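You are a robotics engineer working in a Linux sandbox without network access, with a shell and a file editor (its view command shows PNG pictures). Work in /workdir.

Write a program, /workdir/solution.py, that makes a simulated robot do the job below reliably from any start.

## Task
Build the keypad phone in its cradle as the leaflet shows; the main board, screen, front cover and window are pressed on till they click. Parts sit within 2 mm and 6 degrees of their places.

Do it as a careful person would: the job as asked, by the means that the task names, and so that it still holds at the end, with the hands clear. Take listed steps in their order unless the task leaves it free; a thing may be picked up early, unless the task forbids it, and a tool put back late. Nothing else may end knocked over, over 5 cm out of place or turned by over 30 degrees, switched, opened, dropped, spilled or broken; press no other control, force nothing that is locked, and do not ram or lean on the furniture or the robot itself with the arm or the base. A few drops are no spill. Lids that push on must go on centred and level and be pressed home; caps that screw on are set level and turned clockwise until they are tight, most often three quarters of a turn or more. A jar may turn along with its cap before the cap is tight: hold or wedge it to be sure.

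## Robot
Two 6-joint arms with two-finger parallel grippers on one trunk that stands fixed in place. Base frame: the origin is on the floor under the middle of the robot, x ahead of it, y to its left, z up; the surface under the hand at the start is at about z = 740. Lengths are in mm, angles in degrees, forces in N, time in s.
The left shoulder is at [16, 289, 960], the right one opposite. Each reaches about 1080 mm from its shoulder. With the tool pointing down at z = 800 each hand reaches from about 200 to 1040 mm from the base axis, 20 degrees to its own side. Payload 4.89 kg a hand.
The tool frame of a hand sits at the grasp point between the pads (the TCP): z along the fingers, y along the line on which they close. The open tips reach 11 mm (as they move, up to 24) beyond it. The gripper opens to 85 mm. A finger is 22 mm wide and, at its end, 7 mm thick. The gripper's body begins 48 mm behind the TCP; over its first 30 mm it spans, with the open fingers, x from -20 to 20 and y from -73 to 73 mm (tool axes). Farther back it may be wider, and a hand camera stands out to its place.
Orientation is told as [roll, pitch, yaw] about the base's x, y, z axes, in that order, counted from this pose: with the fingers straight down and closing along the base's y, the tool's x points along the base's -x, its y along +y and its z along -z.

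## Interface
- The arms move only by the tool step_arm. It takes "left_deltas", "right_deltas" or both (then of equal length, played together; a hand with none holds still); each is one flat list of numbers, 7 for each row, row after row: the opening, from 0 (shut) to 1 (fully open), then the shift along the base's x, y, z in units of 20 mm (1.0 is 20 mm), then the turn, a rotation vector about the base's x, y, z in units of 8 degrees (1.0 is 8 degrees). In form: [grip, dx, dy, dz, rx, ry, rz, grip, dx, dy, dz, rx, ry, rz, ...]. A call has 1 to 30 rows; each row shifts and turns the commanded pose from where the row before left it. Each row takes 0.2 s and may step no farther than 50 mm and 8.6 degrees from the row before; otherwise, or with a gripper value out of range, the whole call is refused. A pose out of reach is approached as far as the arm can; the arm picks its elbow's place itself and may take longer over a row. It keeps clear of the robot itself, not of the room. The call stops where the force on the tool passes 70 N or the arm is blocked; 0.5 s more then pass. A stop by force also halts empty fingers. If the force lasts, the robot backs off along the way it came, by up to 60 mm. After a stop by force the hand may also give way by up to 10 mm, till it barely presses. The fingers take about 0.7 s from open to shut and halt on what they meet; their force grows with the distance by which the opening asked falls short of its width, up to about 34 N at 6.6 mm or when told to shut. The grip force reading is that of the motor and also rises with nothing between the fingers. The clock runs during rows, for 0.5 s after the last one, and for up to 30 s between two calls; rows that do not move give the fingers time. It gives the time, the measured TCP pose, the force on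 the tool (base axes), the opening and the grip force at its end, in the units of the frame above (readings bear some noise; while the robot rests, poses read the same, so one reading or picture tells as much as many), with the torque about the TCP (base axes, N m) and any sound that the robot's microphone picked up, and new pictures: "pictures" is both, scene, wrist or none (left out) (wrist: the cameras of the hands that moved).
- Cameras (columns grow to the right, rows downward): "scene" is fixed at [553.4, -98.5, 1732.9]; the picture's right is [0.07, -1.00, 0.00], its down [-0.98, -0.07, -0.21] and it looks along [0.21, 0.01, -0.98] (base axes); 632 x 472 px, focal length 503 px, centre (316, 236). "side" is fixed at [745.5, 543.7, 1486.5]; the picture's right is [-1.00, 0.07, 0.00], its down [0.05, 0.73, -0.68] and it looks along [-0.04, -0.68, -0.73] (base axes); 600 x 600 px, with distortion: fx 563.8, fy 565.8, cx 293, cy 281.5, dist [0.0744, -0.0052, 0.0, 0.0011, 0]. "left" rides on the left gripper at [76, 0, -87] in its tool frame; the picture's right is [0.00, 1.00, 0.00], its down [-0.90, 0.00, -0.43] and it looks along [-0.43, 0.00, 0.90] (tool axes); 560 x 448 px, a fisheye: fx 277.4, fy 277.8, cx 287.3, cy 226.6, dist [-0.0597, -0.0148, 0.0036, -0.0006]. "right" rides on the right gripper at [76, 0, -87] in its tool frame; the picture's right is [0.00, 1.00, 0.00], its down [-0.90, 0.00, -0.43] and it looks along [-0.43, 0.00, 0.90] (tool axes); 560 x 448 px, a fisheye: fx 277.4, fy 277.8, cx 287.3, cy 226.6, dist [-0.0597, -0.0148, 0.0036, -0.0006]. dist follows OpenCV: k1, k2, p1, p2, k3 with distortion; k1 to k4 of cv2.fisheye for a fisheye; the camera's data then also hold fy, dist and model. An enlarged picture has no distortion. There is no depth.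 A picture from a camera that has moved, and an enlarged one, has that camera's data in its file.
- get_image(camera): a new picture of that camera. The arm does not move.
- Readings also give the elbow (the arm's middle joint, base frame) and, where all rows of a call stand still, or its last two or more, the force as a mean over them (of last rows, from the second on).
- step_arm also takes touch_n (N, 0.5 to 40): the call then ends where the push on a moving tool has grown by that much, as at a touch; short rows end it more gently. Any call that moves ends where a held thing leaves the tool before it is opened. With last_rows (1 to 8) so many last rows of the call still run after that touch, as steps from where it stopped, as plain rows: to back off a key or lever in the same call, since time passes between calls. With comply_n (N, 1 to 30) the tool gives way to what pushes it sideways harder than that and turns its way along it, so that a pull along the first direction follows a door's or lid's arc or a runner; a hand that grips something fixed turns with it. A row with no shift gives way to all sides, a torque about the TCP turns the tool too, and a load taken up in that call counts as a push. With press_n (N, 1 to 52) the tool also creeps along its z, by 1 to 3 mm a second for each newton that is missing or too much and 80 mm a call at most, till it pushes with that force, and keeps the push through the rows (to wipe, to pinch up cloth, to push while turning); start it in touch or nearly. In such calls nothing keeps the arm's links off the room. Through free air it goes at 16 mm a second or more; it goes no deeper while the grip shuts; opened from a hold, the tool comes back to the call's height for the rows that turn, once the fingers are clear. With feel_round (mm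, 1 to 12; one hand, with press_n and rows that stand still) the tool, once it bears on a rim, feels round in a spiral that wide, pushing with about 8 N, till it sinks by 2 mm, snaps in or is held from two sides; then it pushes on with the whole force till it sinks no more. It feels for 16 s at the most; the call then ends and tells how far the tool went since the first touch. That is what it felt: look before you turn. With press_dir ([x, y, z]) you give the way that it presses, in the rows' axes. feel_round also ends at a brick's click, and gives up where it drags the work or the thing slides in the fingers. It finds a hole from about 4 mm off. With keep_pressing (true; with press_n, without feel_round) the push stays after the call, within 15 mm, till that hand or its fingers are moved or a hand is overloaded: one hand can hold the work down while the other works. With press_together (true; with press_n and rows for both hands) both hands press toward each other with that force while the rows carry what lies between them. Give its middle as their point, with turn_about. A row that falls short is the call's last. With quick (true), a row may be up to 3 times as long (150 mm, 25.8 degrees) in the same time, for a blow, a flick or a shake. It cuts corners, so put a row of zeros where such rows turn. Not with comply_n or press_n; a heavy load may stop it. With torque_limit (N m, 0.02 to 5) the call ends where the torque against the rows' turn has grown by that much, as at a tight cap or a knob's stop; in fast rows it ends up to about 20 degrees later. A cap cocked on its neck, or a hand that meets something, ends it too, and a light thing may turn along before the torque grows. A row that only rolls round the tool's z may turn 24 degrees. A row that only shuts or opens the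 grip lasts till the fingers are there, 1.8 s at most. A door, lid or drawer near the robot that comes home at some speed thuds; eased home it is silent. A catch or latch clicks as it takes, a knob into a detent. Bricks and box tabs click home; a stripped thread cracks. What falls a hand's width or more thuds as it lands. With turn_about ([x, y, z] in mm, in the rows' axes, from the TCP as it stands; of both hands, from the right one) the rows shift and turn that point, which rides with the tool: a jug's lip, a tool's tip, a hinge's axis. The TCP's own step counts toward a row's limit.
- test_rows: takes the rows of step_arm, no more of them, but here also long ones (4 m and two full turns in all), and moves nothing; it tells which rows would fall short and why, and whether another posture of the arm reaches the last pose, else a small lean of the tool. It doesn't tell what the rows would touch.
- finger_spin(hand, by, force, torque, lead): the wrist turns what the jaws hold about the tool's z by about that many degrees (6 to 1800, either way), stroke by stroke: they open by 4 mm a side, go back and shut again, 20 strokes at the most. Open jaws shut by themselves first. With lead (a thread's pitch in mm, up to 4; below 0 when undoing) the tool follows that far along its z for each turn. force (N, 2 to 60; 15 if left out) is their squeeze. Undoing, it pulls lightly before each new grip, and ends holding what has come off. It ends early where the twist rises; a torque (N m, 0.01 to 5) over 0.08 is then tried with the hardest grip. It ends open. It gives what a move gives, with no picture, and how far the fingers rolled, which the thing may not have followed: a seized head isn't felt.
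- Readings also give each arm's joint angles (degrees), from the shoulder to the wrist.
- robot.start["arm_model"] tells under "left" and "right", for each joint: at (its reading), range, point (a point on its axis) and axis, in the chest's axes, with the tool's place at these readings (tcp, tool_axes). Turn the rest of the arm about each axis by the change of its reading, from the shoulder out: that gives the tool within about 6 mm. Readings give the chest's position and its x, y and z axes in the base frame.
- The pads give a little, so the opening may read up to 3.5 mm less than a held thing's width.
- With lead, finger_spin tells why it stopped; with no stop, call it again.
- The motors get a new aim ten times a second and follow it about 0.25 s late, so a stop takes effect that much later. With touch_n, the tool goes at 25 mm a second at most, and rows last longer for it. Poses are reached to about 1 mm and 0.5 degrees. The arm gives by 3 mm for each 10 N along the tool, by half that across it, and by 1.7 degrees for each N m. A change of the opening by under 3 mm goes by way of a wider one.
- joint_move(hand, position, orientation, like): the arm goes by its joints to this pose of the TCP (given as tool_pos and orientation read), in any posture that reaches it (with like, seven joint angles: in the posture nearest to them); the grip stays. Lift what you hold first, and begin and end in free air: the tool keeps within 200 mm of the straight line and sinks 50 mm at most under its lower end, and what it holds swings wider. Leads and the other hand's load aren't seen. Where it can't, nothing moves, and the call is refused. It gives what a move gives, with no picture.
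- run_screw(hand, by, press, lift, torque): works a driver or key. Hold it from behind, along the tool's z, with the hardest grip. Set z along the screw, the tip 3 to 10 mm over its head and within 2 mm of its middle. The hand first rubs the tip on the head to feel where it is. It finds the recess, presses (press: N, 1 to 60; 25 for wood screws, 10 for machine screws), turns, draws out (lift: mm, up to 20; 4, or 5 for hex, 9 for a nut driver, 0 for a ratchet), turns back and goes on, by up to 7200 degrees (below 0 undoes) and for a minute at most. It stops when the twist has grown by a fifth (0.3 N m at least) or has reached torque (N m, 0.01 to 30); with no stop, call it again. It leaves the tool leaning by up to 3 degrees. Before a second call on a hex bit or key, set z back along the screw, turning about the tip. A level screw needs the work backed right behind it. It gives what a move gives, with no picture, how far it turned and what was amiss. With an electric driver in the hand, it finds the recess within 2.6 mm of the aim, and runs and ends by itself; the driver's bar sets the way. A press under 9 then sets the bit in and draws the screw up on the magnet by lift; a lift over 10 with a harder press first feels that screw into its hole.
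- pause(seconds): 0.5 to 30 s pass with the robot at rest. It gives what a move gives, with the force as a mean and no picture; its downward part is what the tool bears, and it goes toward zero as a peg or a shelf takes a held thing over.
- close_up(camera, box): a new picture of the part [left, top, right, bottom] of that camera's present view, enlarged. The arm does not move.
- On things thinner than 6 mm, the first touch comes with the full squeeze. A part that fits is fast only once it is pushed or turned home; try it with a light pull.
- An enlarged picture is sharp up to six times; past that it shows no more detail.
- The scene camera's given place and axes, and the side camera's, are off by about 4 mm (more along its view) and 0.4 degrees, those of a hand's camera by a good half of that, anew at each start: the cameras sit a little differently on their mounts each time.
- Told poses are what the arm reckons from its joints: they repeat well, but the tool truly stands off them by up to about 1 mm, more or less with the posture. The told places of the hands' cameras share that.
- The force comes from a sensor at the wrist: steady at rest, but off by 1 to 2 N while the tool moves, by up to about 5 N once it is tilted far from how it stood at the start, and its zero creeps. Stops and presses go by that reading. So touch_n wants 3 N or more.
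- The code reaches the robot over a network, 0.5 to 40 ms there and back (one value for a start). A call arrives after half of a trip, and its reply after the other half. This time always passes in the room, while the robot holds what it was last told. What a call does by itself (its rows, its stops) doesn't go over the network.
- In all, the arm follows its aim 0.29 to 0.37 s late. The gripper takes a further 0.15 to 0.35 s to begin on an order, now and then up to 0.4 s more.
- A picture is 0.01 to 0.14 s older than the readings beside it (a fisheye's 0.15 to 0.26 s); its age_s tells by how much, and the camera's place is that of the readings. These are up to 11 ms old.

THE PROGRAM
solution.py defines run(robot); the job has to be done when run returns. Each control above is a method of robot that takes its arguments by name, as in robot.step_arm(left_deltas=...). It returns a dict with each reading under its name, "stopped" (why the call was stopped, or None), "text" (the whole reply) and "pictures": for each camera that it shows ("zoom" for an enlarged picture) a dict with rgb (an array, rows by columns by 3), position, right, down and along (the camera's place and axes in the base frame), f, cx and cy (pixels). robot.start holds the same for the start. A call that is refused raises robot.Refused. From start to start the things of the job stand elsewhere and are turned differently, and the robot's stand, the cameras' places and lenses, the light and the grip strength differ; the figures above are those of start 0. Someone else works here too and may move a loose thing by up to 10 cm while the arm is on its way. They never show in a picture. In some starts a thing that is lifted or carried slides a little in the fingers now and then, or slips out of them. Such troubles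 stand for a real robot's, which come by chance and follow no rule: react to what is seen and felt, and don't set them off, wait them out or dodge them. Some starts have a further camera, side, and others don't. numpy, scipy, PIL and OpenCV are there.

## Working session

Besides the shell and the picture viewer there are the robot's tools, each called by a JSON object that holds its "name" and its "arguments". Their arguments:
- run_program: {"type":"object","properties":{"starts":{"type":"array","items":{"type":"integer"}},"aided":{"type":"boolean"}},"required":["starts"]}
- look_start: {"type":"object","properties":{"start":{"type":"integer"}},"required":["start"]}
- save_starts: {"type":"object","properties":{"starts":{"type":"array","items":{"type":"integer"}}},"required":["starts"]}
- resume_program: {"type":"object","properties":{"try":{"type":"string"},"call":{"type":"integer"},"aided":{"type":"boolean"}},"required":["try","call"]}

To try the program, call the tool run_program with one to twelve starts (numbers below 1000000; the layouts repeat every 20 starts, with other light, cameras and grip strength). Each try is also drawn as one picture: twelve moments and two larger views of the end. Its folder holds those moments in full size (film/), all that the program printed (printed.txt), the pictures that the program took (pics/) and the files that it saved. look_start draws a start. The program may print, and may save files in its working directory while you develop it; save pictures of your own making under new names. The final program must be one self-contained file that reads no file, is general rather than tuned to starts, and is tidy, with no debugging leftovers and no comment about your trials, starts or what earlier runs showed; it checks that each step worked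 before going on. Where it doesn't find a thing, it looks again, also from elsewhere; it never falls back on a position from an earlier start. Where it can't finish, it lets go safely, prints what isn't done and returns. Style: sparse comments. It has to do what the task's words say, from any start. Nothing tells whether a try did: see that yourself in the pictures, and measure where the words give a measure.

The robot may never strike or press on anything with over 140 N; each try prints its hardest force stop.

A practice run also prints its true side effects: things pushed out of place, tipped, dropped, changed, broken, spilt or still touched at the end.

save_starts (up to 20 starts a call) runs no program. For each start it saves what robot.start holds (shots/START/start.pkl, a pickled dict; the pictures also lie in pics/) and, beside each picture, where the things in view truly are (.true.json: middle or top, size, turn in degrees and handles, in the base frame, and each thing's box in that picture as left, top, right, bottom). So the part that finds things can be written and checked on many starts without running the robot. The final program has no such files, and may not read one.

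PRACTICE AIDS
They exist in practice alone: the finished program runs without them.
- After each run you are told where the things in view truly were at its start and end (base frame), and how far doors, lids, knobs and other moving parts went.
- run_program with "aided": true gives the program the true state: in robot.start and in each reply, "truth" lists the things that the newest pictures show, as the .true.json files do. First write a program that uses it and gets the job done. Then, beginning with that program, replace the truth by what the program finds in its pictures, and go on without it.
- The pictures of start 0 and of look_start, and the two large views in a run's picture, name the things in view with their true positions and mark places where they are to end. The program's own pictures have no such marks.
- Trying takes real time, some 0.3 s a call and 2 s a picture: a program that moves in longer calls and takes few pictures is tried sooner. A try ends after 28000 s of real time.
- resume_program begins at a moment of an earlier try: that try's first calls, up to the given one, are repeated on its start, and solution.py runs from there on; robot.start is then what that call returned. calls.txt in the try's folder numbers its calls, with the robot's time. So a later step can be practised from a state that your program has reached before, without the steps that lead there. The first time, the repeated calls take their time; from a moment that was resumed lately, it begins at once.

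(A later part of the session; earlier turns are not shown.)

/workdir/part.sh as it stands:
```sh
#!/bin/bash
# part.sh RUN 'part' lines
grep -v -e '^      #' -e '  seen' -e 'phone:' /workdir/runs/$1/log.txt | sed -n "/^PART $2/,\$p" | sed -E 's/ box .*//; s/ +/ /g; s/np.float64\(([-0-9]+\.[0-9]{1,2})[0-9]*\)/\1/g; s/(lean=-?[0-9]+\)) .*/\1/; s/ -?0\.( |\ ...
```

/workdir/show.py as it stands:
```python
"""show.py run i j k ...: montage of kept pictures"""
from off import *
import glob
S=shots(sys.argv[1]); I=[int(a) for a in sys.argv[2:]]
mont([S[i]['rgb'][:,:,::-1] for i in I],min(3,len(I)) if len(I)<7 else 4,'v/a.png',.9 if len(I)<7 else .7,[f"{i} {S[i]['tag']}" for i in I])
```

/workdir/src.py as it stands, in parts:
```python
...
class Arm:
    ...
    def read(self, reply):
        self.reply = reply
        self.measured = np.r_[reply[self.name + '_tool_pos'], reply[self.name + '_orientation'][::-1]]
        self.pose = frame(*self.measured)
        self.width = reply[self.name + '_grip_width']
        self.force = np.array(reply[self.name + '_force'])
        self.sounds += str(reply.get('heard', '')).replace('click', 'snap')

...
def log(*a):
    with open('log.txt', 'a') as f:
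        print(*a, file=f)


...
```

{"name": "run_program", "arguments": {"starts": [58,59,60,61,62,63,64,65,66,67,68,69]}}

```text
start 58: the program ran to its end; ended at 858 s after 454 calls; force stops 0; side effects: none; picture: runs/057_start58/film.png
truly, at the start (base frame, mm): back shell middle [661.0, 88.0, 745.0], turned 115.0 degrees; slim battery middle [848.0, 269.0, 754.0], turned -84.0 degrees; round loudspeaker middle [784.0, 300.0, 754.0], turned -84.0 degrees; vibration motor middle [788.0, 262.0, 754.0], turned -84.0 degrees; square camera middle [792.0, 222.0, 754.0], turned -84.0 degrees; earpiece middle [738.0, 256.0, 753.0], turned -84.0 degrees; microphone middle [743.0, 217.0, 753.0], turned -84.0 degrees; number keypad middle [767.0, -192.0, 754.0], turned -101.0 degrees; call keypad middle [825.0, -283.0, 754.0], turned -101.0 degrees; main board middle [676.0, 249.0, 752.0], turned -84.0 degrees; small screen middle [839.0, -214.0, 753.0], turned -101.0 degrees; front cover middle [643.0, -204.0, 749.0], turned -54.0 degrees; screen window middle [753.0, -258.0, 752.0], turned -101.0 degrees; small parts board middle [760.0, 259.0, 745.0], turned -84.0 degrees; button cap middle [688.0, 465.0, 756.0], turned -90.0 degrees; fascia parts board middle [750.0, -225.0, 745.0], turned -101.0 degrees
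truly, at the end (base frame, mm): back shell middle [790.0, 10.0, 757.0], turned -90.0 degrees; slim battery middle [790.0, 32.0, 756.0], turned -90.0 degrees; round loudspeaker middle [782.0, -9.0, 756.0], turned -90.0 degrees; vibration motor middle [803.0, -9.0, 756.0], turned -90.0 degrees; square camera middle [790.0, -29.0, 756.0], turned -90.0 degrees; earpiece middle [790.0, -42.0, 762.0], turned -91.0 degrees; microphone middle [786.0, 62.0, 762.0], turned -90.0 degrees; number keypad middle [790.0, 42.0, 764.0], turned -91.0 degrees; call keypad middle [790.0, 17.0, 764.0], turned -90.0 degrees; main board middle [790.0, 10.0, 761.0], turned -90.0 degrees; small screen middle [790.0, -14.0, 762.0], turned -90.0 degrees; front cover middle [790.0, 10.0, 762.0], turned -91.0 degrees; screen window middle [790.0, -16.0, 767.0], turned -89.0 degrees; button cap middle [688.0, 465.0, 756.0], turned -90.0 degrees; charge display middle [755.0, 435.0, 754.0], turned -90.0 degrees; charging board middle [755.0, 497.0, 758.0], turned -90.0 degrees
The phone is built.

start 59: the program ran to its end; ended at 862 s after 452 calls; force stops 0; side effects: none; picture: runs/057_start59/film.png
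truly, at the start (base frame, mm): back shell middle [725.0, 157.0, 745.0], turned 174.0 degrees; slim battery middle [860.0, 303.0, 754.0], turned -97.0 degrees; round loudspeaker middle [805.0, 348.0, 754.0], turned -97.0 degrees; vibration motor middle [800.0, 311.0, 754.0], turned -97.0 degrees; square camera middle [795.0, 271.0, 754.0], turned -97.0 degrees; torch lamp middle [755.0, 354.0, 754.0], turned -97.0 degrees; earpiece middle [750.0, 317.0, 753.0], turned -97.0 degrees; microphone middle [746.0, 277.0, 753.0], turned -97.0 degrees; number keypad middle [802.0, -46.0, 754.0], turned -117.0 degrees; call keypad middle [833.0, -150.0, 754.0], turned -117.0 degrees; main board middle [688.0, 324.0, 752.0], turned -97.0 degrees; small screen middle [865.0, -88.0, 753.0], turned -117.0 degrees; front cover middle [712.0, -40.0, 749.0], turned -117.0 degrees; screen window middle [771.0, -107.0, 752.0], turned -117.0 degrees; fascia parts board middle [776.0, -73.0, 745.0], turned -117.0 degrees; small parts board middle [772.0, 314.0, 745.0], turned -97.0 degrees
truly, at the end (base frame, mm): back shell middle [841.0, 110.0, 757.0], turned -90.0 degrees; slim battery middle [841.0, 132.0, 756.0], turned -90.0 degrees; round loudspeaker middle [833.0, 91.0, 756.0], turned -90.0 degrees; vibration motor middle [854.0, 91.0, 756.0], turned -90.0 degrees; square camera middle [840.0, 72.0, 756.0], turned -89.0 degrees; torch lamp middle [840.0, 60.0, 756.0], turned -90.0 degrees; earpiece middle [841.0, 58.0, 762.0], turned -90.0 degrees; microphone middle [836.0, 162.0, 762.0], turned -88.0 degrees; number keypad middle [841.0, 142.0, 764.0], turned -90.0 degrees; call keypad middle [840.0, 118.0, 764.0], turned -90.0 degrees; main board middle [841.0, 110.0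, 761.0], turned -90.0 degrees; small screen middle [841.0, 86.0, 762.0], turned -90.0 degrees; front cover middle [841.0, 110.0, 762.0], turned -90.0 degrees; screen window middle [841.0, 85.0, 767.0], turned -89.0 degrees; button cap middle [738.0, 565.0, 756.0], turned -90.0 degrees; small parts board middle [772.0, 314.0, 745.0], turned -97.0 degrees
The phone is built.

start 60: the program ran to its end; ended at 883 s after 444 calls; force stops 0; side effects: none; picture: runs/057_start60/film.png
truly, at the start (base frame, mm): back shell middle [677.0, -52.0, 745.0], turned 163.0 degrees; slim battery middle [809.0, 106.0, 754.0], turned -114.0 degrees; round loudspeaker middle [770.0, 166.0, 754.0], turned -114.0 degrees; vibration motor middle [754.0, 131.0, 754.0], turned -114.0 degrees; square camera middle [738.0, 95.0, 754.0], turned -114.0 degrees; torch lamp middle [724.0, 186.0, 754.0], turned -114.0 degrees; earpiece middle [709.0, 152.0, 753.0], turned -114.0 degrees; microphone middle [692.0, 115.0, 753.0], turned -114.0 degrees; number keypad middle [775.0, -223.0, 754.0], turned -102.0 degrees; call keypad middle [833.0, -314.0, 754.0], turned -102.0 degrees; main board middle [651.0, 178.0, 752.0], turned -114.0 degrees; small screen middle [847.0, -246.0, 753.0], turned -102.0 degrees; front cover middle [645.0, -251.0, 749.0], turned 16.0 degrees; screen window middle [761.0, -289.0, 752.0], turned -102.0 degrees; button cap middle [688.0, 365.0, 756.0], turned -90.0 degrees; small parts board middle [729.0, 143.0, 745.0], turned -114.0 degrees
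truly, at the end (base frame, mm): back shell middle [790.0, -90.0, 757.0], turned -90.0 degrees; slim battery middle [790.0, -67.0, 756.0], turned -90.0 degrees; round loudspeaker middle [782.0, -108.0, 756.0], turned -87.0 degrees; vibration motor middle [803.0, -108.0, 756.0], turned -90.0 degrees; square camera middle [790.0, -128.0, 756.0], turned -90.0 degrees; torch lamp middle [791.0, -140.0, 756.0], turned -90.0 degrees; earpiece middle [791.0, -141.0, 762.0], turned -90.0 degrees; microphone middle [786.0, -37.0, 762.0], turned -90.0 degrees; number keypad middle [790.0, -58.0, 764.0], turned -90.0 degrees; call keypad middle [790.0, -82.0, 764.0], turned -90.0 degrees; main board middle [790.0, -90.0, 761.0], turned -90.0 degrees; small screen middle [790.0, -114.0, 762.0], turned -90.0 degrees; front cover middle [790.0, -90.0, 762.0], turned -90.0 degrees; screen window middle [790.0, -115.0, 767.0], turned -90.0 degrees; power bank lid middle [670.0, 590.0, 747.0], turned -90.0 degrees; button cap middle [688.0, 365.0, 756.0], turned -90.0 degrees
Trouble: stopped in row 8 (right hand): the held thing left the tool.
The phone is built.

start 61: the program ran to its end; ended at 840 s after 455 calls; force stops 0; side effects: none; picture: runs/057_start61/film.png
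truly, at the start (base frame, mm): back shell middle [634.0, -55.0, 745.0], turned -14.0 degrees; slim battery middle [799.0, 78.0, 754.0], turned -97.0 degrees; round loudspeaker middle [745.0, 124.0, 754.0], turned -97.0 degrees; vibration motor middle [740.0, 86.0, 754.0], turned -97.0 degrees; square camera middle [735.0, 46.0, 754.0], turned -97.0 degrees; torch lamp middle [695.0, 130.0, 754.0], turned -97.0 degrees; earpiece middle [690.0, 92.0, 753.0], turned -97.0 degrees; microphone middle [685.0, 53.0, 753.0], turned -97.0 degrees; number keypad middle [845.0, -291.0, 754.0], turned -95.0 degrees; call keypad middle [912.0, -375.0, 754.0], turned -95.0 degrees; main board middle [628.0, 101.0, 752.0], turned -97.0 degrees; small screen middle [919.0, -306.0, 753.0], turned -95.0 degrees; front cover middle [730.0, -315.0, 749.0], turned -14.0 degrees; screen window middle [838.0, -358.0, 752.0], turned -95.0 degrees; small parts board middle [712.0, 90.0, 745.0], turned -97.0 degrees; fascia parts board middle [832.0, -325.0, 745.0], turned -95.0 degrees
truly, at the end (base frame, mm): back shell middle [740.0, -90.0, 757.0], turned -90.0 degrees; slim battery middle [740.0, -67.0, 756.0], turned -90.0 degrees; round loudspeaker middle [732.0, -109.0, 756.0], turned -91.0 degrees; vibration motor middle [753.0, -109.0, 756.0], turned -90.0 degrees; square camera middle [740.0, -128.0, 756.0], turned -90.0 degrees; torch lamp middle [740.0, -140.0, 756.0], turned -90.0 degrees; earpiece middle [740.0, -142.0, 762.0], turned -90.0 degrees; microphone middle [737.0, -38.0, 762.0], turned -88.0 degrees; number keypad middle [741.0, -58.0, 764.0], turned -90.0 degrees; call keypad middle [740.0, -82.0, 764.0], turned -90.0 degrees; main board middle [740.0,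 -90.0, 761.0], turned -90.0 degrees; small screen middle [740.0, -114.0, 762.0], turned -90.0 degrees; front cover middle [740.0, -90.0, 762.0], turned -90.0 degrees; screen window middle [740.0, -115.0, 767.0], turned -88.0 degrees; power bank lid middle [620.0, 590.0, 747.0], turned -90.0 degrees; button cap middle [638.0, 365.0, 756.0], turned -90.0 degrees
The phone is built.

start 62: the program ran to its end; ended at 874 s after 453 calls; force stops 0; side effects: none; picture: runs/057_start62/film.png
truly, at the start (base frame, mm): back shell middle [542.0, -49.0, 745.0], turned -49.0 degrees; slim battery middle [677.0, 163.0, 754.0], turned -109.0 degrees; round loudspeaker middle [633.0, 219.0, 754.0], turned -109.0 degrees; vibration motor middle [621.0, 183.0, 754.0], turned -109.0 degrees; square camera middle [607.0, 145.0, 754.0], turned -109.0 degrees; torch lamp middle [586.0, 235.0, 754.0], turned -109.0 degrees; earpiece middle [573.0, 200.0, 753.0], turned -109.0 degrees; microphone middle [560.0, 162.0, 753.0], turned -109.0 degrees; number keypad middle [617.0, -205.0, 754.0], turned -88.0 degrees; call keypad middle [694.0, -281.0, 754.0], turned -88.0 degrees; main board middle [514.0, 220.0, 752.0], turned -109.0 degrees; small screen middle [692.0, -211.0, 753.0], turned -88.0 degrees; front cover middle [506.0, -259.0, 749.0], turned -150.0 degrees; screen window middle [618.0, -273.0, 752.0], turned -88.0 degrees; small parts board middle [594.0, 192.0, 745.0], turned -109.0 degrees; fascia parts board middle [608.0, -242.0, 745.0], turned -88.0 degrees
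truly, at the end (base frame, mm): back shell middle [640.0, -40.0, 757.0], turned -90.0 degrees; slim battery middle [641.0, -18.0, 756.0], turned -90.0 degrees; round loudspeaker middle [633.0, -58.0, 756.0], turned -91.0 degrees; vibration motor middle [653.0, -58.0, 756.0], turned -90.0 degrees; square camera middle [641.0, -78.0, 756.0], turned -91.0 degrees; torch lamp middle [641.0, -90.0, 756.0], turned -90.0 degrees; earpiece middle [641.0, -92.0, 762.0], turned -89.0 degrees; microphone middle [637.0, 12.0, 762.0], turned -90.0 degrees; number keypad middle [641.0, -8.0, 764.0], turned -90.0 degrees; call keypad middle [640.0, -32.0, 764.0], turned -90.0 degrees; main board middle [640.0, -40.0, 761.0], turned -90.0 degrees; small screen middle [640.0, -64.0, 762.0], turned -90.0 degrees; front cover middle [640.0, -40.0, 762.0], turned -90.0 degrees; screen window middle [640.0, -65.0, 767.0], turned -90.0 degrees; button cap middle [538.0, 415.0, 756.0], turned -90.0 degrees; charging board middle [605.0, 447.0, 758.0], turned -90.0 degrees
The phone is built.

start 63: the program ran to its end; ended at 959 s after 492 calls; force stops 0; side effects: none; picture: runs/057_start63/film.png
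truly, at the start (base frame, mm): back shell middle [584.0, 42.0, 745.0], turned -39.0 degrees; slim battery middle [723.0, 245.0, 754.0], turned -97.0 degrees; round loudspeaker middle [669.0, 290.0, 754.0], turned -97.0 degrees; vibration motor middle [664.0, 252.0, 754.0], turned -97.0 degrees; square camera middle [659.0, 212.0, 754.0], turned -97.0 degrees; torch lamp middle [619.0, 296.0, 754.0], turned -97.0 degrees; earpiece middle [614.0, 258.0, 753.0], turned -97.0 degrees; microphone middle [609.0, 218.0, 753.0], turned -97.0 degrees; number keypad middle [668.0, -177.0, 754.0], turned -106.0 degrees; call keypad middle [719.0, -273.0, 754.0], turned -106.0 degrees; main board middle [552.0, 266.0, 752.0], turned -97.0 degrees; small screen middle [738.0, -206.0, 753.0], turned -106.0 degrees; front cover middle [579.0, -189.0, 749.0], turned -106.0 degrees; screen window middle [649.0, -243.0, 752.0], turned -106.0 degrees; small parts board middle [636.0, 255.0, 745.0], turned -97.0 degrees; fascia parts board middle [649.0, -209.0, 745.0], turned -106.0 degrees
truly, at the end (base frame, mm): back shell middle [690.0, 10.0, 757.0], turned -90.0 degrees; slim battery middle [690.0, 32.0, 756.0], turned -90.0 degrees; round loudspeaker middle [682.0, -9.0, 756.0], turned -89.0 degrees; vibration motor middle [703.0, -9.0, 756.0], turned -90.0 degrees; square camera middle [690.0, -28.0, 756.0], turned -90.0 degrees; torch lamp middle [690.0, -40.0, 756.0], turned -88.0 degrees; earpiece middle [690.0, -42.0, 762.0], turned -91.0 degrees; microphone middle [686.0, 62.0, 762.0], turned -90.0 degrees; number keypad middle [690.0, 42.0, 764.0], turned -90.0 degrees; call keypad middle [690.0, 18.0, 764.0], turned -90.0 degrees; main board middle [690.0, 10.0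, 761.0], turned -90.0 degrees; small screen middle [690.0, -14.0, 762.0], turned -90.0 degrees; front cover middle [690.0, 10.0, 762.0], turned -90.0 degrees; screen window middle [690.0, -15.0, 767.0], turned -89.0 degrees; button cap middle [588.0, 465.0, 756.0], turned -90.0 degrees; charging board middle [655.0, 497.0, 758.0], turned -90.0 degrees
Trouble: stopped in row 15 (right hand): the held thing left the tool.
Trouble: the number keypad is not in its seat.
The phone is built.

start 64: the program ran to its end; ended at 907 s after 471 calls; force stops 0; side effects: none; picture: runs/057_start64/film.png
truly, at the start (base frame, mm): back shell middle [551.0, 46.0, 745.0], turned 172.0 degrees; slim battery middle [711.0, 273.0, 754.0], turned -70.0 degrees; round loudspeaker middle [642.0, 289.0, 754.0], turned -70.0 degrees; vibration motor middle [655.0, 253.0, 754.0], turned -70.0 degrees; square camera middle [668.0, 215.0, 754.0], turned -70.0 degrees; torch lamp middle [595.0, 272.0, 754.0], turned -70.0 degrees; number keypad middle [677.0, -199.0, 754.0], turned -119.0 degrees; call keypad middle [705.0, -303.0, 754.0], turned -119.0 degrees; main board middle [548.0, 215.0, 752.0], turned -70.0 degrees; small screen middle [739.0, -242.0, 753.0], turned -119.0 degrees; front cover middle [588.0, -191.0, 749.0], turned -119.0 degrees; screen window middle [644.0, -258.0, 752.0], turned -119.0 degrees; small parts board middle [628.0, 243.0, 745.0], turned -70.0 degrees; fascia parts board middle [651.0, -225.0, 745.0], turned -119.0 degrees; charge display middle [655.0, 435.0, 754.0], turned -90.0 degrees; button cap middle [588.0, 465.0, 756.0], turned -90.0 degrees
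truly, at the end (base frame, mm): back shell middle [690.0, 10.0, 757.0], turned -90.0 degrees; slim battery middle [691.0, 32.0, 756.0], turned -90.0 degrees; round loudspeaker middle [682.0, -8.0, 756.0], turned -89.0 degrees; vibration motor middle [703.0, -8.0, 756.0], turned -92.0 degrees; square camera middle [690.0, -28.0, 756.0], turned -90.0 degrees; torch lamp middle [690.0, -40.0, 756.0], turned -91.0 degrees; number keypad middle [690.0, 42.0, 764.0], turned -90.0 degrees; call keypad middle [691.0, 18.0, 764.0], turned -90.0 degrees; main board middle [690.0, 10.0, 761.0], turned -90.0 degrees; small screen middle [690.0, -14.0, 762.0], turned -90.0 degrees; front cover middle [690.0, 10.0, 762.0], turned -90.0 degrees; screen window middle [690.0, -15.0, 767.0], turned -91.0 degrees; button cap middle [588.0, 465.0, 756.0], turned -90.0 degrees; charging board middle [655.0, 497.0, 758.0], turned -90.0 degrees; charge display middle [655.0, 435.0, 754.0], turned -90.0 degrees; fittings board middle [660.0, 465.0, 745.0], turned -90.0 degrees
The phone is built.

start 65: the program ran to its end; ended at 834 s after 438 calls; force stops 0; side effects: none; picture: runs/057_start65/film.png
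truly, at the start (base frame, mm): back shell middle [528.0, -116.0, 745.0], turned -150.0 degrees; slim battery middle [732.0, 214.0, 754.0], turned -81.0 degrees; round loudspeaker middle [667.0, 243.0, 754.0], turned -81.0 degrees; vibration motor middle [673.0, 205.0, 754.0], turned -81.0 degrees; square camera middle [679.0, 166.0, 754.0], turned -81.0 degrees; torch lamp middle [618.0, 235.0, 754.0], turned -81.0 degrees; earpiece middle [624.0, 198.0, 753.0], turned -81.0 degrees; number keypad middle [681.0, -250.0, 754.0], turned -91.0 degrees; call keypad middle [754.0, -330.0, 754.0], turned -91.0 degrees; main board middle [561.0, 189.0, 752.0], turned -81.0 degrees; small screen middle [756.0, -260.0, 753.0], turned -91.0 degrees; front cover middle [598.0, -284.0, 749.0], turned -91.0 degrees; screen window middle [679.0, -318.0, 752.0], turned -91.0 degrees; small parts board middle [645.0, 201.0, 745.0], turned -81.0 degrees; fascia parts board middle [670.0, -286.0, 745.0], turned -91.0 degrees; charge display middle [655.0, 385.0, 754.0], turned -90.0 degrees
truly, at the end (base frame, mm): back shell middle [690.0, -40.0, 757.0], turned -90.0 degrees; slim battery middle [691.0, -18.0, 756.0], turned -90.0 degrees; round loudspeaker middle [683.0, -59.0, 756.0], turned -90.0 degrees; vibration motor middle [703.0, -59.0, 756.0], turned -90.0 degrees; square camera middle [690.0, -78.0, 756.0], turned -91.0 degrees; earpiece middle [690.0, -92.0, 762.0], turned -90.0 degrees; number keypad middle [691.0, -8.0, 764.0], turned -90.0 degrees; call keypad middle [691.0, -32.0, 764.0], turned -90.0 degrees; main board middle [690.0, -40.0, 761.0], turned -90.0 degrees; small screen middle [691.0, -64.0, 762.0], turned -90.0 degrees; front cover middle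 [690.0, -40.0, 762.0], turned -90.0 degrees; screen window middle [691.0, -65.0, 767.0], turned -90.0 degrees; button cap middle [588.0, 415.0, 756.0], turned -90.0 degrees; power bank lid middle [570.0, 640.0, 747.0], turned -90.0 degrees; charging board middle [655.0, 447.0, 758.0], turned -90.0 degrees; charge display middle [655.0, 385.0, 754.0], turned -90.0 degrees
The phone is built.

start 66: the program ran to its end; ended at 849 s after 451 calls; force stops 0; side effects: none; picture: runs/057_start66/film.png
truly, at the start (base frame, mm): back shell middle [499.0, -11.0, 745.0], turned -145.0 degrees; slim battery middle [634.0, 217.0, 754.0], turned -89.0 degrees; round loudspeaker middle [573.0, 254.0, 754.0], turned -89.0 degrees; vibration motor middle [574.0, 216.0, 754.0], turned -89.0 degrees; square camera middle [575.0, 176.0, 754.0], turned -89.0 degrees; torch lamp middle [523.0, 253.0, 754.0], turned -89.0 degrees; earpiece middle [524.0, 215.0, 753.0], turned -89.0 degrees; microphone middle [525.0, 175.0, 753.0], turned -89.0 degrees; number keypad middle [607.0, -133.0, 754.0], turned -85.0 degrees; call keypad middle [689.0, -204.0, 754.0], turned -85.0 degrees; main board middle [461.0, 213.0, 752.0], turned -89.0 degrees; small screen middle [682.0, -134.0, 753.0], turned -85.0 degrees; front cover middle [509.0, -196.0, 749.0], turned 38.0 degrees; screen window middle [613.0, -201.0, 752.0], turned -85.0 degrees; small parts board middle [546.0, 215.0, 745.0], turned -89.0 degrees; red scrap tray middle [680.0, -465.0, 750.0], turned -90.0 degrees
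truly, at the end (base frame, mm): back shell middle [640.0, 10.0, 757.0], turned -90.0 degrees; slim battery middle [640.0, 32.0, 756.0], turned -90.0 degrees; round loudspeaker middle [633.0, -8.0, 756.0], turned -88.0 degrees; vibration motor middle [653.0, -9.0, 756.0], turned -90.0 degrees; square camera middle [640.0, -28.0, 756.0], turned -90.0 degrees; torch lamp middle [640.0, -40.0, 756.0], turned -90.0 degrees; earpiece middle [641.0, -41.0, 762.0], turned -90.0 degrees; microphone middle [636.0, 63.0, 762.0], turned -88.0 degrees; number keypad middle [641.0, 42.0, 764.0], turned -90.0 degrees; call keypad middle [640.0, 18.0, 764.0], turned -90.0 degrees; main board middle [640.0, 10.0, 761.0], turned -90.0 degrees; small screen middle [640.0, -14.0, 762.0], turned -90.0 degrees; front cover middle [640.0, 10.0, 762.0], turned -90.0 degrees; screen window middle [640.0, -15.0, 767.0], turned -89.0 degrees; button cap middle [538.0, 465.0, 756.0], turned -90.0 degrees; charging board middle [605.0, 497.0, 758.0], turned -90.0 degrees
Trouble: stopped in row 5 (left hand): the held thing left the tool.
The phone is built.

start 67: the program ran to its end; ended at 845 s after 454 calls; force stops 0; side effects: none; picture: runs/057_start67/film.png
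truly, at the start (base frame, mm): back shell middle [618.0, -103.0, 745.0], turned 129.0 degrees; slim battery middle [739.0, 119.0, 754.0], turned -82.0 degrees; round loudspeaker middle [674.0, 148.0, 754.0], turned -82.0 degrees; vibration motor middle [679.0, 111.0, 754.0], turned -82.0 degrees; square camera middle [685.0, 71.0, 754.0], turned -82.0 degrees; torch lamp middle [625.0, 141.0, 754.0], turned -82.0 degrees; earpiece middle [630.0, 104.0, 753.0], turned -82.0 degrees; microphone middle [635.0, 64.0, 753.0], turned -82.0 degrees; number keypad middle [744.0, -293.0, 754.0], turned -108.0 degrees; call keypad middle [791.0, -391.0, 754.0], turned -108.0 degrees; main board middle [567.0, 95.0, 752.0], turned -82.0 degrees; small screen middle [813.0, -324.0, 753.0], turned -108.0 degrees; front cover middle [655.0, -302.0, 749.0], turned -108.0 degrees; screen window middle [723.0, -358.0, 752.0], turned -108.0 degrees; fascia parts board middle [723.0, -324.0, 745.0], turned -108.0 degrees; small parts board middle [652.0, 107.0, 745.0], turned -82.0 degrees
truly, at the end (base frame, mm): back shell middle [740.0, -90.0, 757.0], turned -90.0 degrees; slim battery middle [740.0, -67.0, 756.0], turned -90.0 degrees; round loudspeaker middle [731.0, -108.0, 756.0], turned -90.0 degrees; vibration motor middle [753.0, -108.0, 756.0], turned -90.0 degrees; square camera middle [740.0, -128.0, 756.0], turned -90.0 degrees; torch lamp middle [740.0, -140.0, 756.0], turned -90.0 degrees; earpiece middle [740.0, -142.0, 762.0], turned -90.0 degrees; microphone middle [735.0, -37.0, 762.0], turned -90.0 degrees; number keypad middle [740.0, -58.0, 764.0], turned -90.0 degrees; call keypad middle [740.0, -82.0, 764.0], turned -90.0 degrees; main board middle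 [740.0, -90.0, 761.0], turned -90.0 degrees; small screen middle [740.0, -114.0, 762.0], turned -90.0 degrees; front cover middle [740.0, -90.0, 762.0], turned -90.0 degrees; screen window middle [740.0, -115.0, 767.0], turned -90.0 degrees; power bank lid middle [620.0, 590.0, 747.0], turned -90.0 degrees; button cap middle [638.0, 365.0, 756.0], turned -90.0 degrees
The phone is built.

start 68: the program ran to its end; ended at 876 s after 453 calls; force stops 0; side effects: none; picture: runs/057_start68/film.png
truly, at the start (base frame, mm): back shell middle [591.0, 2.0, 745.0], turned -13.0 degrees; slim battery middle [771.0, 147.0, 754.0], turned -92.0 degrees; round loudspeaker middle [712.0, 186.0, 754.0], turned -92.0 degrees; vibration motor middle [711.0, 149.0, 754.0], turned -92.0 degrees; square camera middle [709.0, 109.0, 754.0], turned -92.0 degrees; torch lamp middle [662.0, 188.0, 754.0], turned -92.0 degrees; earpiece middle [661.0, 150.0, 753.0], turned -92.0 degrees; microphone middle [659.0, 110.0, 753.0], turned -92.0 degrees; number keypad middle [662.0, -180.0, 754.0], turned -87.0 degrees; call keypad middle [742.0, -254.0, 754.0], turned -87.0 degrees; main board middle [598.0, 152.0, 752.0], turned -92.0 degrees; small screen middle [737.0, -184.0, 753.0], turned -87.0 degrees; front cover middle [583.0, -236.0, 749.0], turned 72.0 degrees; screen window middle [666.0, -248.0, 752.0], turned -87.0 degrees; small parts board middle [683.0, 149.0, 745.0], turned -92.0 degrees; fascia parts board middle [654.0, -217.0, 745.0], turned -87.0 degrees
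truly, at the end (base frame, mm): back shell middle [740.0, -40.0, 757.0], turned -90.0 degrees; slim battery middle [741.0, -18.0, 756.0], turned -90.0 degrees; round loudspeaker middle [733.0, -58.0, 756.0], turned -89.0 degrees; vibration motor middle [754.0, -59.0, 756.0], turned -90.0 degrees; square camera middle [741.0, -78.0, 756.0], turned -91.0 degrees; torch lamp middle [741.0, -90.0, 756.0], turned -90.0 degrees; earpiece middle [741.0, -92.0, 762.0], turned -92.0 degrees; microphone middle [736.0, 12.0, 762.0], turned -87.0 degrees; number keypad middle [740.0, -8.0, 764.0], turned -90.0 degrees; call keypad middle [741.0, -32.0, 764.0], turned -91.0 degrees; main board middle [740.0, -40.0, 761.0], turned -90.0 degrees; small screen middle [740.0, -64.0, 762.0], turned -90.0 degrees; front cover middle [740.0, -40.0, 762.0], turned -90.0 degrees; screen window middle [741.0, -65.0, 767.0], turned -89.0 degrees; button cap middle [638.0, 415.0, 756.0], turned -90.0 degrees; power bank lid middle [620.0, 640.0, 747.0], turned -90.0 degrees
The phone is built.

start 69: the program ran to its end; ended at 1040 s after 548 calls; force stops 0; side effects: none; picture: runs/057_start69/film.png
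truly, at the start (base frame, mm): back shell middle [650.0, 3.0, 745.0], turned -102.0 degrees; slim battery middle [744.0, 271.0, 754.0], turned -73.0 degrees; round loudspeaker middle [676.0, 290.0, 754.0], turned -73.0 degrees; vibration motor middle [687.0, 254.0, 754.0], turned -73.0 degrees; square camera middle [698.0, 215.0, 754.0], turned -73.0 degrees; torch lamp middle [628.0, 276.0, 754.0], turned -73.0 degrees; earpiece middle [639.0, 239.0, 753.0], turned -73.0 degrees; microphone middle [651.0, 201.0, 753.0], turned -73.0 degrees; number keypad middle [730.0, -168.0, 754.0], turned -92.0 degrees; call keypad middle [803.0, -248.0, 754.0], turned -92.0 degrees; main board middle [579.0, 221.0, 752.0], turned -73.0 degrees; small screen middle [805.0, -178.0, 753.0], turned -92.0 degrees; front cover middle [647.0, -202.0, 749.0], turned -92.0 degrees; screen window middle [728.0, -236.0, 752.0], turned -92.0 degrees; small parts board middle [660.0, 246.0, 745.0], turned -73.0 degrees; fascia parts board middle [719.0, -204.0, 745.0], turned -92.0 degrees
truly, at the end (base frame, mm): back shell middle [740.0, 10.0, 757.0], turned -90.0 degrees; slim battery middle [740.0, 32.0, 756.0], turned -90.0 degrees; round loudspeaker middle [733.0, -9.0, 756.0], turned -90.0 degrees; square camera middle [740.0, -28.0, 756.0], turned -90.0 degrees; number keypad middle [740.0, 42.0, 764.0], turned -90.0 degrees; call keypad middle [740.0, 17.0, 764.0], turned -90.0 degrees; main board middle [740.0, 10.0, 761.0], turned -90.0 degrees; small screen middle [740.0, -14.0, 762.0], turned -90.0 degrees; front cover middle [740.0, 10.0, 762.0], turned -90.0 degrees; screen window middle [740.0, -15.0, 767.0], turned -89.0 degrees; button cap middle [638.0, 465.0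, 756.0], turned -90.0 degrees; charging board middle [705.0, 497.0, 758.0], turned -90.0 degrees; charge display middle [705.0, 435.0, 754.0], turned -90.0 degrees; fittings board middle [710.0, 465.0, 745.0], turned -90.0 degrees; power bank lid middle [620.0, 690.0, 747.0], turned -90.0 degrees; small parts board middle [660.0, 246.0, 745.0], turned -73.0 degrees
Trouble: the number keypad is not in its seat.
Trouble: the number keypad slipped.
Trouble: the number keypad is not in its seat.
The phone is built.
```

```bash
cd /workdir; ./part.sh 057_start69 'number keypad' 70 | cut -c1-150; echo; ./part.sh 057_start63 'number keypad' 45 | cut -c1-150
```

```text
PART number keypad <93>
 locate number keypad 0.96 [ 730.32 -168.08 752.36 -91.53 0 0. ] moved [-2.51 1.53 4.24 -0.03] 
 felt -0.79 pose [ 730.34 -167.92 751.57 -91.5 0 0. ]
 grip [ 0 0. 39.9 -0.4 9. 0 0. ] costs [0. 0.7 0.7 0.74] usual 0.0 <94>
 open fingers 0.92 [ 0.1 0.45 -22.13 -179.86 0 0. ]  <95>
 in hand 0.93 [ 0.31 0.25 0.01 0.28 -1.01 -1.58] w 40.0 8.4 <96> <97>
 in hand 0.91 [ 0.24 -0.03 0.02 -0.02 -1.33 -1.79] w 40.0 9.1
 DOWN number keypad [-0.26 0.25 2.59 0.11 0.33 0.49] F [-0.2 0.1 1. ] <98>
 INSPECT number keypad 0.85 0.99 [-0.71 -0.26 0.66]
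 TAP number keypad 2.05 False
 COAX number keypad [-0.71 -0.26 3.01 0.66 0.01 0 ] <99>
 INSPECT number keypad 0.83 0.98 [-0.71 -0.36 0.88]
 TAP number keypad 2.15 False
 COAX number keypad [-0.71 -0.36 2.79 0.88 0.01 0 ] <100>
 INSPECT number keypad 0.87 0.97 [-0.98 -0.22 0.87]
 TAP number keypad 2.05 False
 COAX number keypad [-0.98 -0.22 2.54 0.87 0.01 0 ] <101>
 INSPECT number keypad 0.82 0.98 [-0.73 -0.16 1. ]
 TAP number keypad 2.05 False
TROUBLE the number keypad is not in its seat
PART number keypad <102>
 locate number keypad 0.84 [739.8 42.59 763.49 -89.12 0 -0. ] moved [ 0.6 -0.18 0.18 -0.19] 
 felt -1.03 pose [739.78 42.94 762.47 -89.2 0 -0. ]
 grip [ 0 0. 39.9 0.05 9. 0 0. ] costs [0.65 1.35 1.39 1.39] usual 0.65 <103>
 open fingers 0.54 [ -0.12 -0.45 -22.64 -179.88 -0.1 -0.1 ]  <104>
 in hand 0.74 [-1.07 0.06 0.01 -0.9 -0.61 2.57] w 38.0 2.2 <105> <106>
 in hand 0.74 [ 0.22 0.06 0 -0.08 -0.81 2.88] w 38.0 2.6
 DOWN number keypad [-0.11 0.03 5.28 -0.01 0.21 -0.38] F [-0.1 0.8 0.1]
TROUBLE the number keypad slipped <107>
 changes [array([740.48, 9.48, 761.62])] <108> <109> <110> <111> <112> <113> <114> <115> <116>
 seek number keypad 0.7 [739.84 42.64 763.3 -92.87 0 -0. ] 11
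PART number keypad <117>
 locate number keypad 0.83 [740.14 42.65 763.66 -92.24 0 0. ] moved [-0.03 0.3 0.36 0.63] 
 felt -1.59 pose [740.15 43.11 762.07 -92.07 0 0. ] <118>
 INSPECT number keypad 0.77 0.95 [-1. 0.42 -2.25]
 COAX number keypad [-1. 0.42 2.27 -2.25 0.01 0 ] <119>
 INSPECT number keypad 0.76 0.94 [-1.09 0.66 -2.28]
 COAX number keypad [-1.09 0.66 2.42 -2.28 0.01 0 ] <120>
 INSPECT number keypad 0.75 0.96 [-1.11 -0.06 -1.89]
 COAX number keypad [-1.11 -0.06 2.3 -1.89 0.02 0 ] <121>
 INSPECT number keypad 0.75 0.95 [-1.11 -0.04 -2.12]
TROUBLE the number keypad is not in its seat
PART number keypad <122>
 locate number keypad 0.82 [740.05 42.77 763.37 -92.33 0 0. ] moved [ 0.35 0.18 0.81 -0.07] 
 felt -1.01 pose [740.05 43.06 762.37 -92.11 0 0. ]
 grip [ 0 0. 39.9 0.15 9. 0 0. ] costs [0.88 1.52 1.57 1.57] usual 0.88 <123>
 open fingers 0.54 [ -0.58 0.24 -22.64 179.76 0.2 0 ]  <124>
 in hand 0.9 [ 0.09 -0.05 0.01 -0.21 -2.86 0.36] w 40.0 9.2 <125> <126>
 in hand 0.96 [ 0.14 -0.09 -0.02 -0.03 -3.7 0.35] w 40.0 8.6
 DOWN number keypad [-0.11 0.53 2.59 -0.18 0.8 0.04] F [0. 0.5 0.1] <127>
 INSPECT number keypad 0.88 0.95 [-0.14 0.33 -0.33]
 TAP number keypad 0.55 False
PART front cover <128>
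 locate front cover 0.98 [ 647.81 -201.71 743.99 -91.58 0 0. ] moved [-1.9 1.47 -1.19 0.03] 
 felt 0.33 pose [ 647.83 -201.71 744.31 -91.54 0 0. ]
 grip [ 0 0. 50. 3.5 9. 0 0. ] costs [0. 0.7 0.82 0.82] usual 0.0 <129>
 open fingers 0.95 [ -0.38 0.07 -24.19 179.98 -0.1 0.2 ]  <130>
 in hand 0.94 [ 0.08 0.11 -0.14 -0.06 0.1 -0.58] w 50.0 9.2 <131> <132>
 in hand 0.98 [-0.05 -0.04 -0.08 0 0.11 -0.55] w 50.0 9.1
 DOWN front cover [ 0 0.12 1.09 -0.07 0.19 0.05] F [-0.5 0.6 2.5] <133>
 INSPECT front cover 0.93 0.99 [ 0.33 0 -0.11]
 TAP front cover 1.8 False
 HEARD snap 517
 press 8 0.4 [-2. -0.8 8.3] True
PART window <134>
 locate window 0.95 [ 728.74 -237.39 749.99 -91.52 0 0. ] moved [1.41 1.19 2.48 0.13] 
 felt 1.13 pose [ 728.56 -237.16 751.12 -91.47 0 -0. ]
 grip [ 0 0. 40. -2.1 9. 0 0. ] costs [0. 0.7 0.7 0.75] usual 0.0 <135>
 open fingers 0.95 [ 0.49 0.36 -20.19 0.15 0.1 -0.2 ]  <136>
 in hand 1.0 [ 0.34 0.18 -0.01 0.22 -0.32 -0.94] w 40.0 8.8 <137> <138>

PART number keypad <94>
 locate number keypad 0.98 [ 668.09 -177.8 752.26 -106.01 0 -0. ] moved [-1.75 -1.87 5.4 0.28] 
 felt -0.99 pose [ 668.15 -177.58 751.27 -105.99 0 -0. ]
 grip [ 0 0. 39.9 -0.4 9. 0 0. ] costs [0. 0.7 0.7 0.74] usual 0.0 <95>
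 open fingers 0.91 [ 0.38 0.3 -22.24 179.85 -0.1 -0.1 ]  <96>
 in hand 0.9 [ 0.76 0.07 0.05 0.5 -1.2 -1.74] w 40.0 10.8 <97> <98>
 in hand 0.95 [ 0.11 -0.05 0.04 0 -1.45 -1.92] w 40.0 11.4
 DOWN number keypad [-0.13 0.15 3.13 -0.15 0.15 0.02] F [-1.2 0.1 1.8] <99>
 INSPECT number keypad 0.63 0.84 [ 0.64 0.01 -0.45]
 TAP number keypad 1.95 False
 COAX number keypad [ 0.64 0.01 0.01 -0.45 0.01 -0.01] <100>
 INSPECT number keypad 0.79 0.89 [ 0.52 -0.64 -0.2 ]
 TAP number keypad 2.05 False
 COAX number keypad [ 0.52 -0.64 0.01 -0.2 0.01 0 ] <101>
 INSPECT number keypad 0.73 0.8 [ 0.62 -0.63 -0.17]
 TAP number keypad 2.05 False
 COAX number keypad [ 0.62 -0.63 0.01 -0.17 0.01 -0.01] <102>
 INSPECT number keypad 0.63 0.83 [ 0.5 -0.62 -0.05]
 TAP number keypad 1.85 False
TROUBLE the number keypad is not in its seat
PART number keypad <103>
 locate number keypad 0.88 [689.42 41.56 761.36 -90.35 0 -0. ] moved [-0.39 0.05 1.03 -0.14] 
 felt 0.5 pose [689.44 41.45 761.87 -90.33 0 -0. ]
 grip [ 0 0. 39.9 0.35 9. 0 0. ] costs [1.35 1.59 1.63 1.63] usual 1.35 <104>
 open fingers 0.81 [ 0.71 -0.18 -22.53 -179.89 0.3 0.1 ]  <105>
 in hand 0.91 [-0.67 -0.11 -0.04 -0.14 1.73 0.56] w 40.0 11.8 <106> <107>
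 in hand 0.93 [ 0.2 0.23 -0.01 0.01 1.77 0.72] w 40.0 11.1
 DOWN number keypad [-0.45 -0.6 2.82 0.13 0.03 0.08] F [0.1 0.4 1. ] <108>
 INSPECT number keypad 0.78 0.98 [ 0.03 0.34 -0.22]
 TAP number keypad 0.75 False
PART front cover <109>
 locate front cover 0.97 [ 579.34 -189.02 743.61 -106. 0 -0. ] moved [-2.92 -1.88 3.44 -0.16] 
 felt 0.11 pose [ 579.34 -189.03 743.71 -105.99 0 -0. ]
 grip [ 0 0. 50. 3.5 9. 0 0. ] costs [0. 0.7 0.82 0.82] usual 0.0 <110>
 open fingers 0.96 [ 0.33 -0.24 -24.49 179.82 0.1 -0.3 ]  <111>
 in hand 0.9 [-0.04 0.05 0.26 -0.03 -0.02 0.2 ] w 49.9 11.9 <112> <113>
 in hand 0.94 [-0.01 -0.01 0 -0.01 -0.02 0.28] w 49.9 11.6
 DOWN front cover [-0.12 0.5 1.16 0.03 0.03 -0.17] F [-1. 0.2 2.1] <114>
 INSPECT front cover 0.99 0.98 [-0.19 0.21 -0.03]
 TAP front cover 1.7 False
 HEARD snap 465
 press 8 0.1 [-1.9 -0.9 7.3] True
PART window <115>
 locate window 0.95 [ 648.85 -242.84 749.87 -105.97 0 0. ] moved [-0.25 -3.42 6.6 0 ] 
 felt 0.74 pose [ 648.92 -242.69 750.62 -105.95 0 0. ]
```

```bash
cd /workdir && cat > st.py <<'EOF'
import sys,glob,re,collections
import numpy as np
runs=sys.argv[1].split(',')
S=collections.defaultdict(list)
for r in runs:
  for d in sorted(glob.glob(f'runs/{r}_start*')):
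    try: L=[l for l in open(d+'/log.txt').read().split('\n') if not l.startswith('      #') and '[picture' not in l]
    except: continue
    cur=None; rec={}
    for l in L:
        if l.startswith('PART'):
            n=l[5:]
            if n not in rec: rec[n]=dict(run=d[5:],coax=0,trouble=0); S[n].append(rec[n])
            cur=rec[n]
        if cur is None: continue
        nums=lambda s:[float(x) for x in re.findall(r'-?\d+\.?\d*',s)]
        if l.startswith('  in hand') and 'down' not in cur: cur['hand']=nums(l)[:7]
        if l.startswith('  DOWN') and 'down' not in cur: cur['down']=nums(l)[:6]
        if l.startswith('  INSPECT') and 'insp' not in cur: cur['insp']=nums(l)
        if l.startswith('  TAP') and 'tap' not in cur: cur['tap']=nums(l)[0]
        if l.startswith('  COAX'): cur['coax']+=1
        if l.startswith('TROUBLE'): cur['trouble']+=1
np.set_printoptions(suppress=True,precision=2,linewidth=200)
for n,R in S.items():
    R2=[r for r in R if 'insp' in r and 'hand' in r and 'down' in r]
    I=np.array([r['insp'][2:5] for r in R2]); H=np.array([r['hand'][5:7] for r in R2])
    print(f'{n:16s} n={len(R)} coaxed {sum(r["coax"]>0 for r in R)} (>1: {sum(r["coax"]>1 for r in R)}) trouble {sum(r["trouble"]>0 for r in R)} insp med',np.median(I,0),'sd',I.std(0),'hand pitch/roll',np.median(H,0),H.std(0))
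if len(sys.argv)>2:
    for r in S[sys.argv[2]]: print(r['run'],'hand',np.array(r.get('hand',[0])),'down',np.array(r.get('down',[0]))[:3],'insp',np.array(r.get('insp',[0])),'tap',r.get('tap'),'coax',r['coax'])
EOF
python3 st.py 048,057 'number keypad'
```

```text
back shell       n=20 coaxed 0 (>1: 0) trouble 3 insp med [-0.01  0.1  -0.01] sd [0.3  0.24 0.11] hand pitch/roll [0.04 0.08] [0.14 0.21]
battery          n=20 coaxed 0 (>1: 0) trouble 0 insp med [-0.17  0.05  0.  ] sd [0.16 0.17 0.19] hand pitch/roll [-0.03  0.26] [0.88 0.34]
vibration motor  n=20 coaxed 0 (>1: 0) trouble 0 insp med [-0.03 -0.13 -0.1 ] sd [0.25 0.14 0.45] hand pitch/roll [0.01 0.  ] [0.04 0.01]
loudspeaker      n=20 coaxed 0 (>1: 0) trouble 0 insp med [-0.02  0.12  0.  ] sd [0.23 0.31 0.24] hand pitch/roll [-0.03 -0.01] [0.08 0.09]
torch lamp       n=20 coaxed 0 (>1: 0) trouble 0 insp med [-0.11 -0.03 -0.26] sd [0.18 0.17 1.15] hand pitch/roll [0.04 0.  ] [0.03 0.01]
camera           n=20 coaxed 0 (>1: 0) trouble 1 insp med [-0.09 -0.02 -0.17] sd [0.16 0.16 0.63] hand pitch/roll [0.07 0.  ] [0.04 0.01]
main board       n=20 coaxed 0 (>1: 0) trouble 2 insp med [-0.11  0.11 -0.06] sd [0.4  0.25 0.11] hand pitch/roll [0.01 0.78] [0.28 1.01]
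screen           n=20 coaxed 0 (>1: 0) trouble 0 insp med [0.01 0.02 0.07] sd [0.17 0.17 0.27] hand pitch/roll [ 0.24 -0.19] [0.6  1.33]
microphone       n=20 coaxed 1 (>1: 0) trouble 1 insp med [ 0.11 -0.06  0.25] sd [0.17 0.18 1.76] hand pitch/roll [0.02 0.  ] [0.01 0.01]
earpiece         n=20 coaxed 1 (>1: 0) trouble 0 insp med [0.07 0.11 0.25] sd [0.2  0.3  1.33] hand pitch/roll [ 0.   -0.05] [0.02 0.02]
call keypad      n=20 coaxed 0 (>1: 0) trouble 1 insp med [-0.15 -0.09  0.07] sd [0.13 0.2  0.28] hand pitch/roll [-0.51  0.57] [0.2  1.07]
number keypad    n=20 coaxed 3 (>1: 3) trouble 4 insp med [-0.12 -0.04  0.01] sd [1.05 0.33 0.36] hand pitch/roll [-1.19  0.02] [0.39 1.55]
front cover      n=20 coaxed 0 (>1: 0) trouble 0 insp med [ 0.02  0.01 -0.06] sd [0.32 0.21 0.13] hand pitch/roll [0.01 0.11] [0.22 0.25]
window           n=20 coaxed 5 (>1: 0) trouble 0 insp med [0.17 0.04 0.32] sd [0.3  0.28 1.06] hand pitch/roll [-0.39 -0.86] [0.36 1.14]
048_start50 hand [ 0.5  -0.01 -0.1   0.   -0.12 -0.69 -0.69] down [-0.04 -0.16  2.45] insp [ 0.78  0.98  0.12 -0.45 -0.35] tap 0.45 coax 0
048_start51 hand [ 0.93  0.3   0.04 -0.   -0.01 -0.07 -0.04] down [-0.24  0.42  2.49] insp [ 0.55  0.83  4.54  0.31 -0.86] tap 0.45 coax 3
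048_start52 hand [ 0.93  0.08  0.03 -0.02  0.04 -0.87  0.76] down [-0.22  0.13  3.1 ] insp [ 0.79  0.93 -0.2   0.09  0.11] tap 0.35 coax 0
048_start53 hand [ 0.93  0.   -0.02 -0.02 -0.04 -0.45  0.07] down [0.36 0.26 2.53] insp [ 0.95  0.97 -0.25  0.3  -0.07] tap 0.45 coax 0
048_start54 hand [ 0.92  0.07  0.12 -0.01 -0.02 -0.95  0.22] down [0.49 0.02 2.73] insp [0.88 0.96 0.11 0.26 0.17] tap 0.25 coax 0
048_start55 hand [ 0.92 -0.03  0.02 -0.01 -0.   -0.91 -0.39] down [0.19 0.33 2.85] insp [ 0.81  0.96 -0.18  0.35 -0.55] tap 0.55 coax 0
048_start56 hand [ 0.96 -0.18  0.04  0.01  0.08 -1.78  2.21] down [ 0.01 -0.43  3.09] insp [ 0.89  0.98  0.07 -0.33 -0.06] tap 0.55 coax 0
048_start57 hand [ 0.92  0.2   0.01  0.02 -0.06 -1.32 -0.96] down [0.08 0.12 2.7 ] insp [ 0.68  0.86 -0.31 -0.08  0.04] tap 0.45 coax 0
057_start58 hand [ 0.93  0.19 -0.07  0.01  0.05 -1.24  1.64] down [ 0.12 -0.05  2.67] insp [ 0.62  0.97 -0.17 -0.18 -0.27] tap 0.55 coax 0
057_start59 hand [ 0.9   0.21 -0.01  0.02 -0.09 -1.37 -2.14] down [-0.04  0.09  2.89] insp [ 0.91  0.98 -0.42  0.5   0.1 ] tap 0.65 coax 0
057_start60 hand [ 0.92  0.13  0.21  0.02  0.04 -1.15  1.52] down [-0.38  0.16  2.98] insp [ 0.69  0.95 -0.34 -0.71  0.03] tap 0.65 coax 0
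057_start61 hand [ 0.93 -0.02  0.18  0.    0.07 -1.13  1.53] down [-0.33  0.34  3.06] insp [ 0.73  0.8   0.21 -0.65 -0.45] tap 0.55 coax 0
057_start62 hand [ 0.98 -0.05  0.05  0.01 -0.02 -1.4  -2.03] down [ 0.02 -0.18  3.  ] insp [ 0.77  0.92 -0.24  0.13 -0.26] tap 0.45 coax 0
057_start63 hand [ 0.95  0.11 -0.05  0.04  0.   -1.45 -1.92] down [-0.13  0.15  3.13] insp [ 0.63  0.84  0.64  0.01 -0.45] tap 1.95 coax 3
057_start64 hand [ 0.91  0.16 -0.02  0.03  0.05 -1.59  2.4 ] down [-0.19  0.07  3.01] insp [ 0.76  0.92  0.02 -0.1   0.52] tap 0.55 coax 0
057_start65 hand [ 0.96 -0.06 -0.12 -0.01 -0.03 -1.42 -1.85] down [0.29 0.24 3.14] insp [ 0.82  0.98 -0.22  0.19 -0.  ] tap 0.55 coax 0
057_start66 hand [ 0.9   0.26 -0.05  0.04  0.02 -1.27  2.86] down [-0.55 -0.01  3.43] insp [ 0.73  0.73 -0.06 -0.25  0.09] tap 0.75 coax 0
057_start67 hand [ 0.93  0.12  0.07 -0.01 -0.04 -0.8  -0.16] down [0.2  0.06 2.44] insp [0.93 0.98 0.65 0.04 0.29] tap 0.65 coax 0
057_start68 hand [ 0.91  0.06  0.02  0.    0.05 -1.    0.94] down [-0.62 -0.34  2.45] insp [ 0.91  0.95  0.11 -0.4   0.14] tap 0.75 coax 0
057_start69 hand [ 0.91  0.24 -0.03  0.02 -0.02 -1.33 -1.79] down [-0.26  0.25  2.59] insp [ 0.85  0.99 -0.71 -0.26  0.66] tap 2.05 coax 6
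```

```bash
cd /workdir && python3 show.py 057_start69 96 97 98 101 126 127
```

```text
(no output)
```

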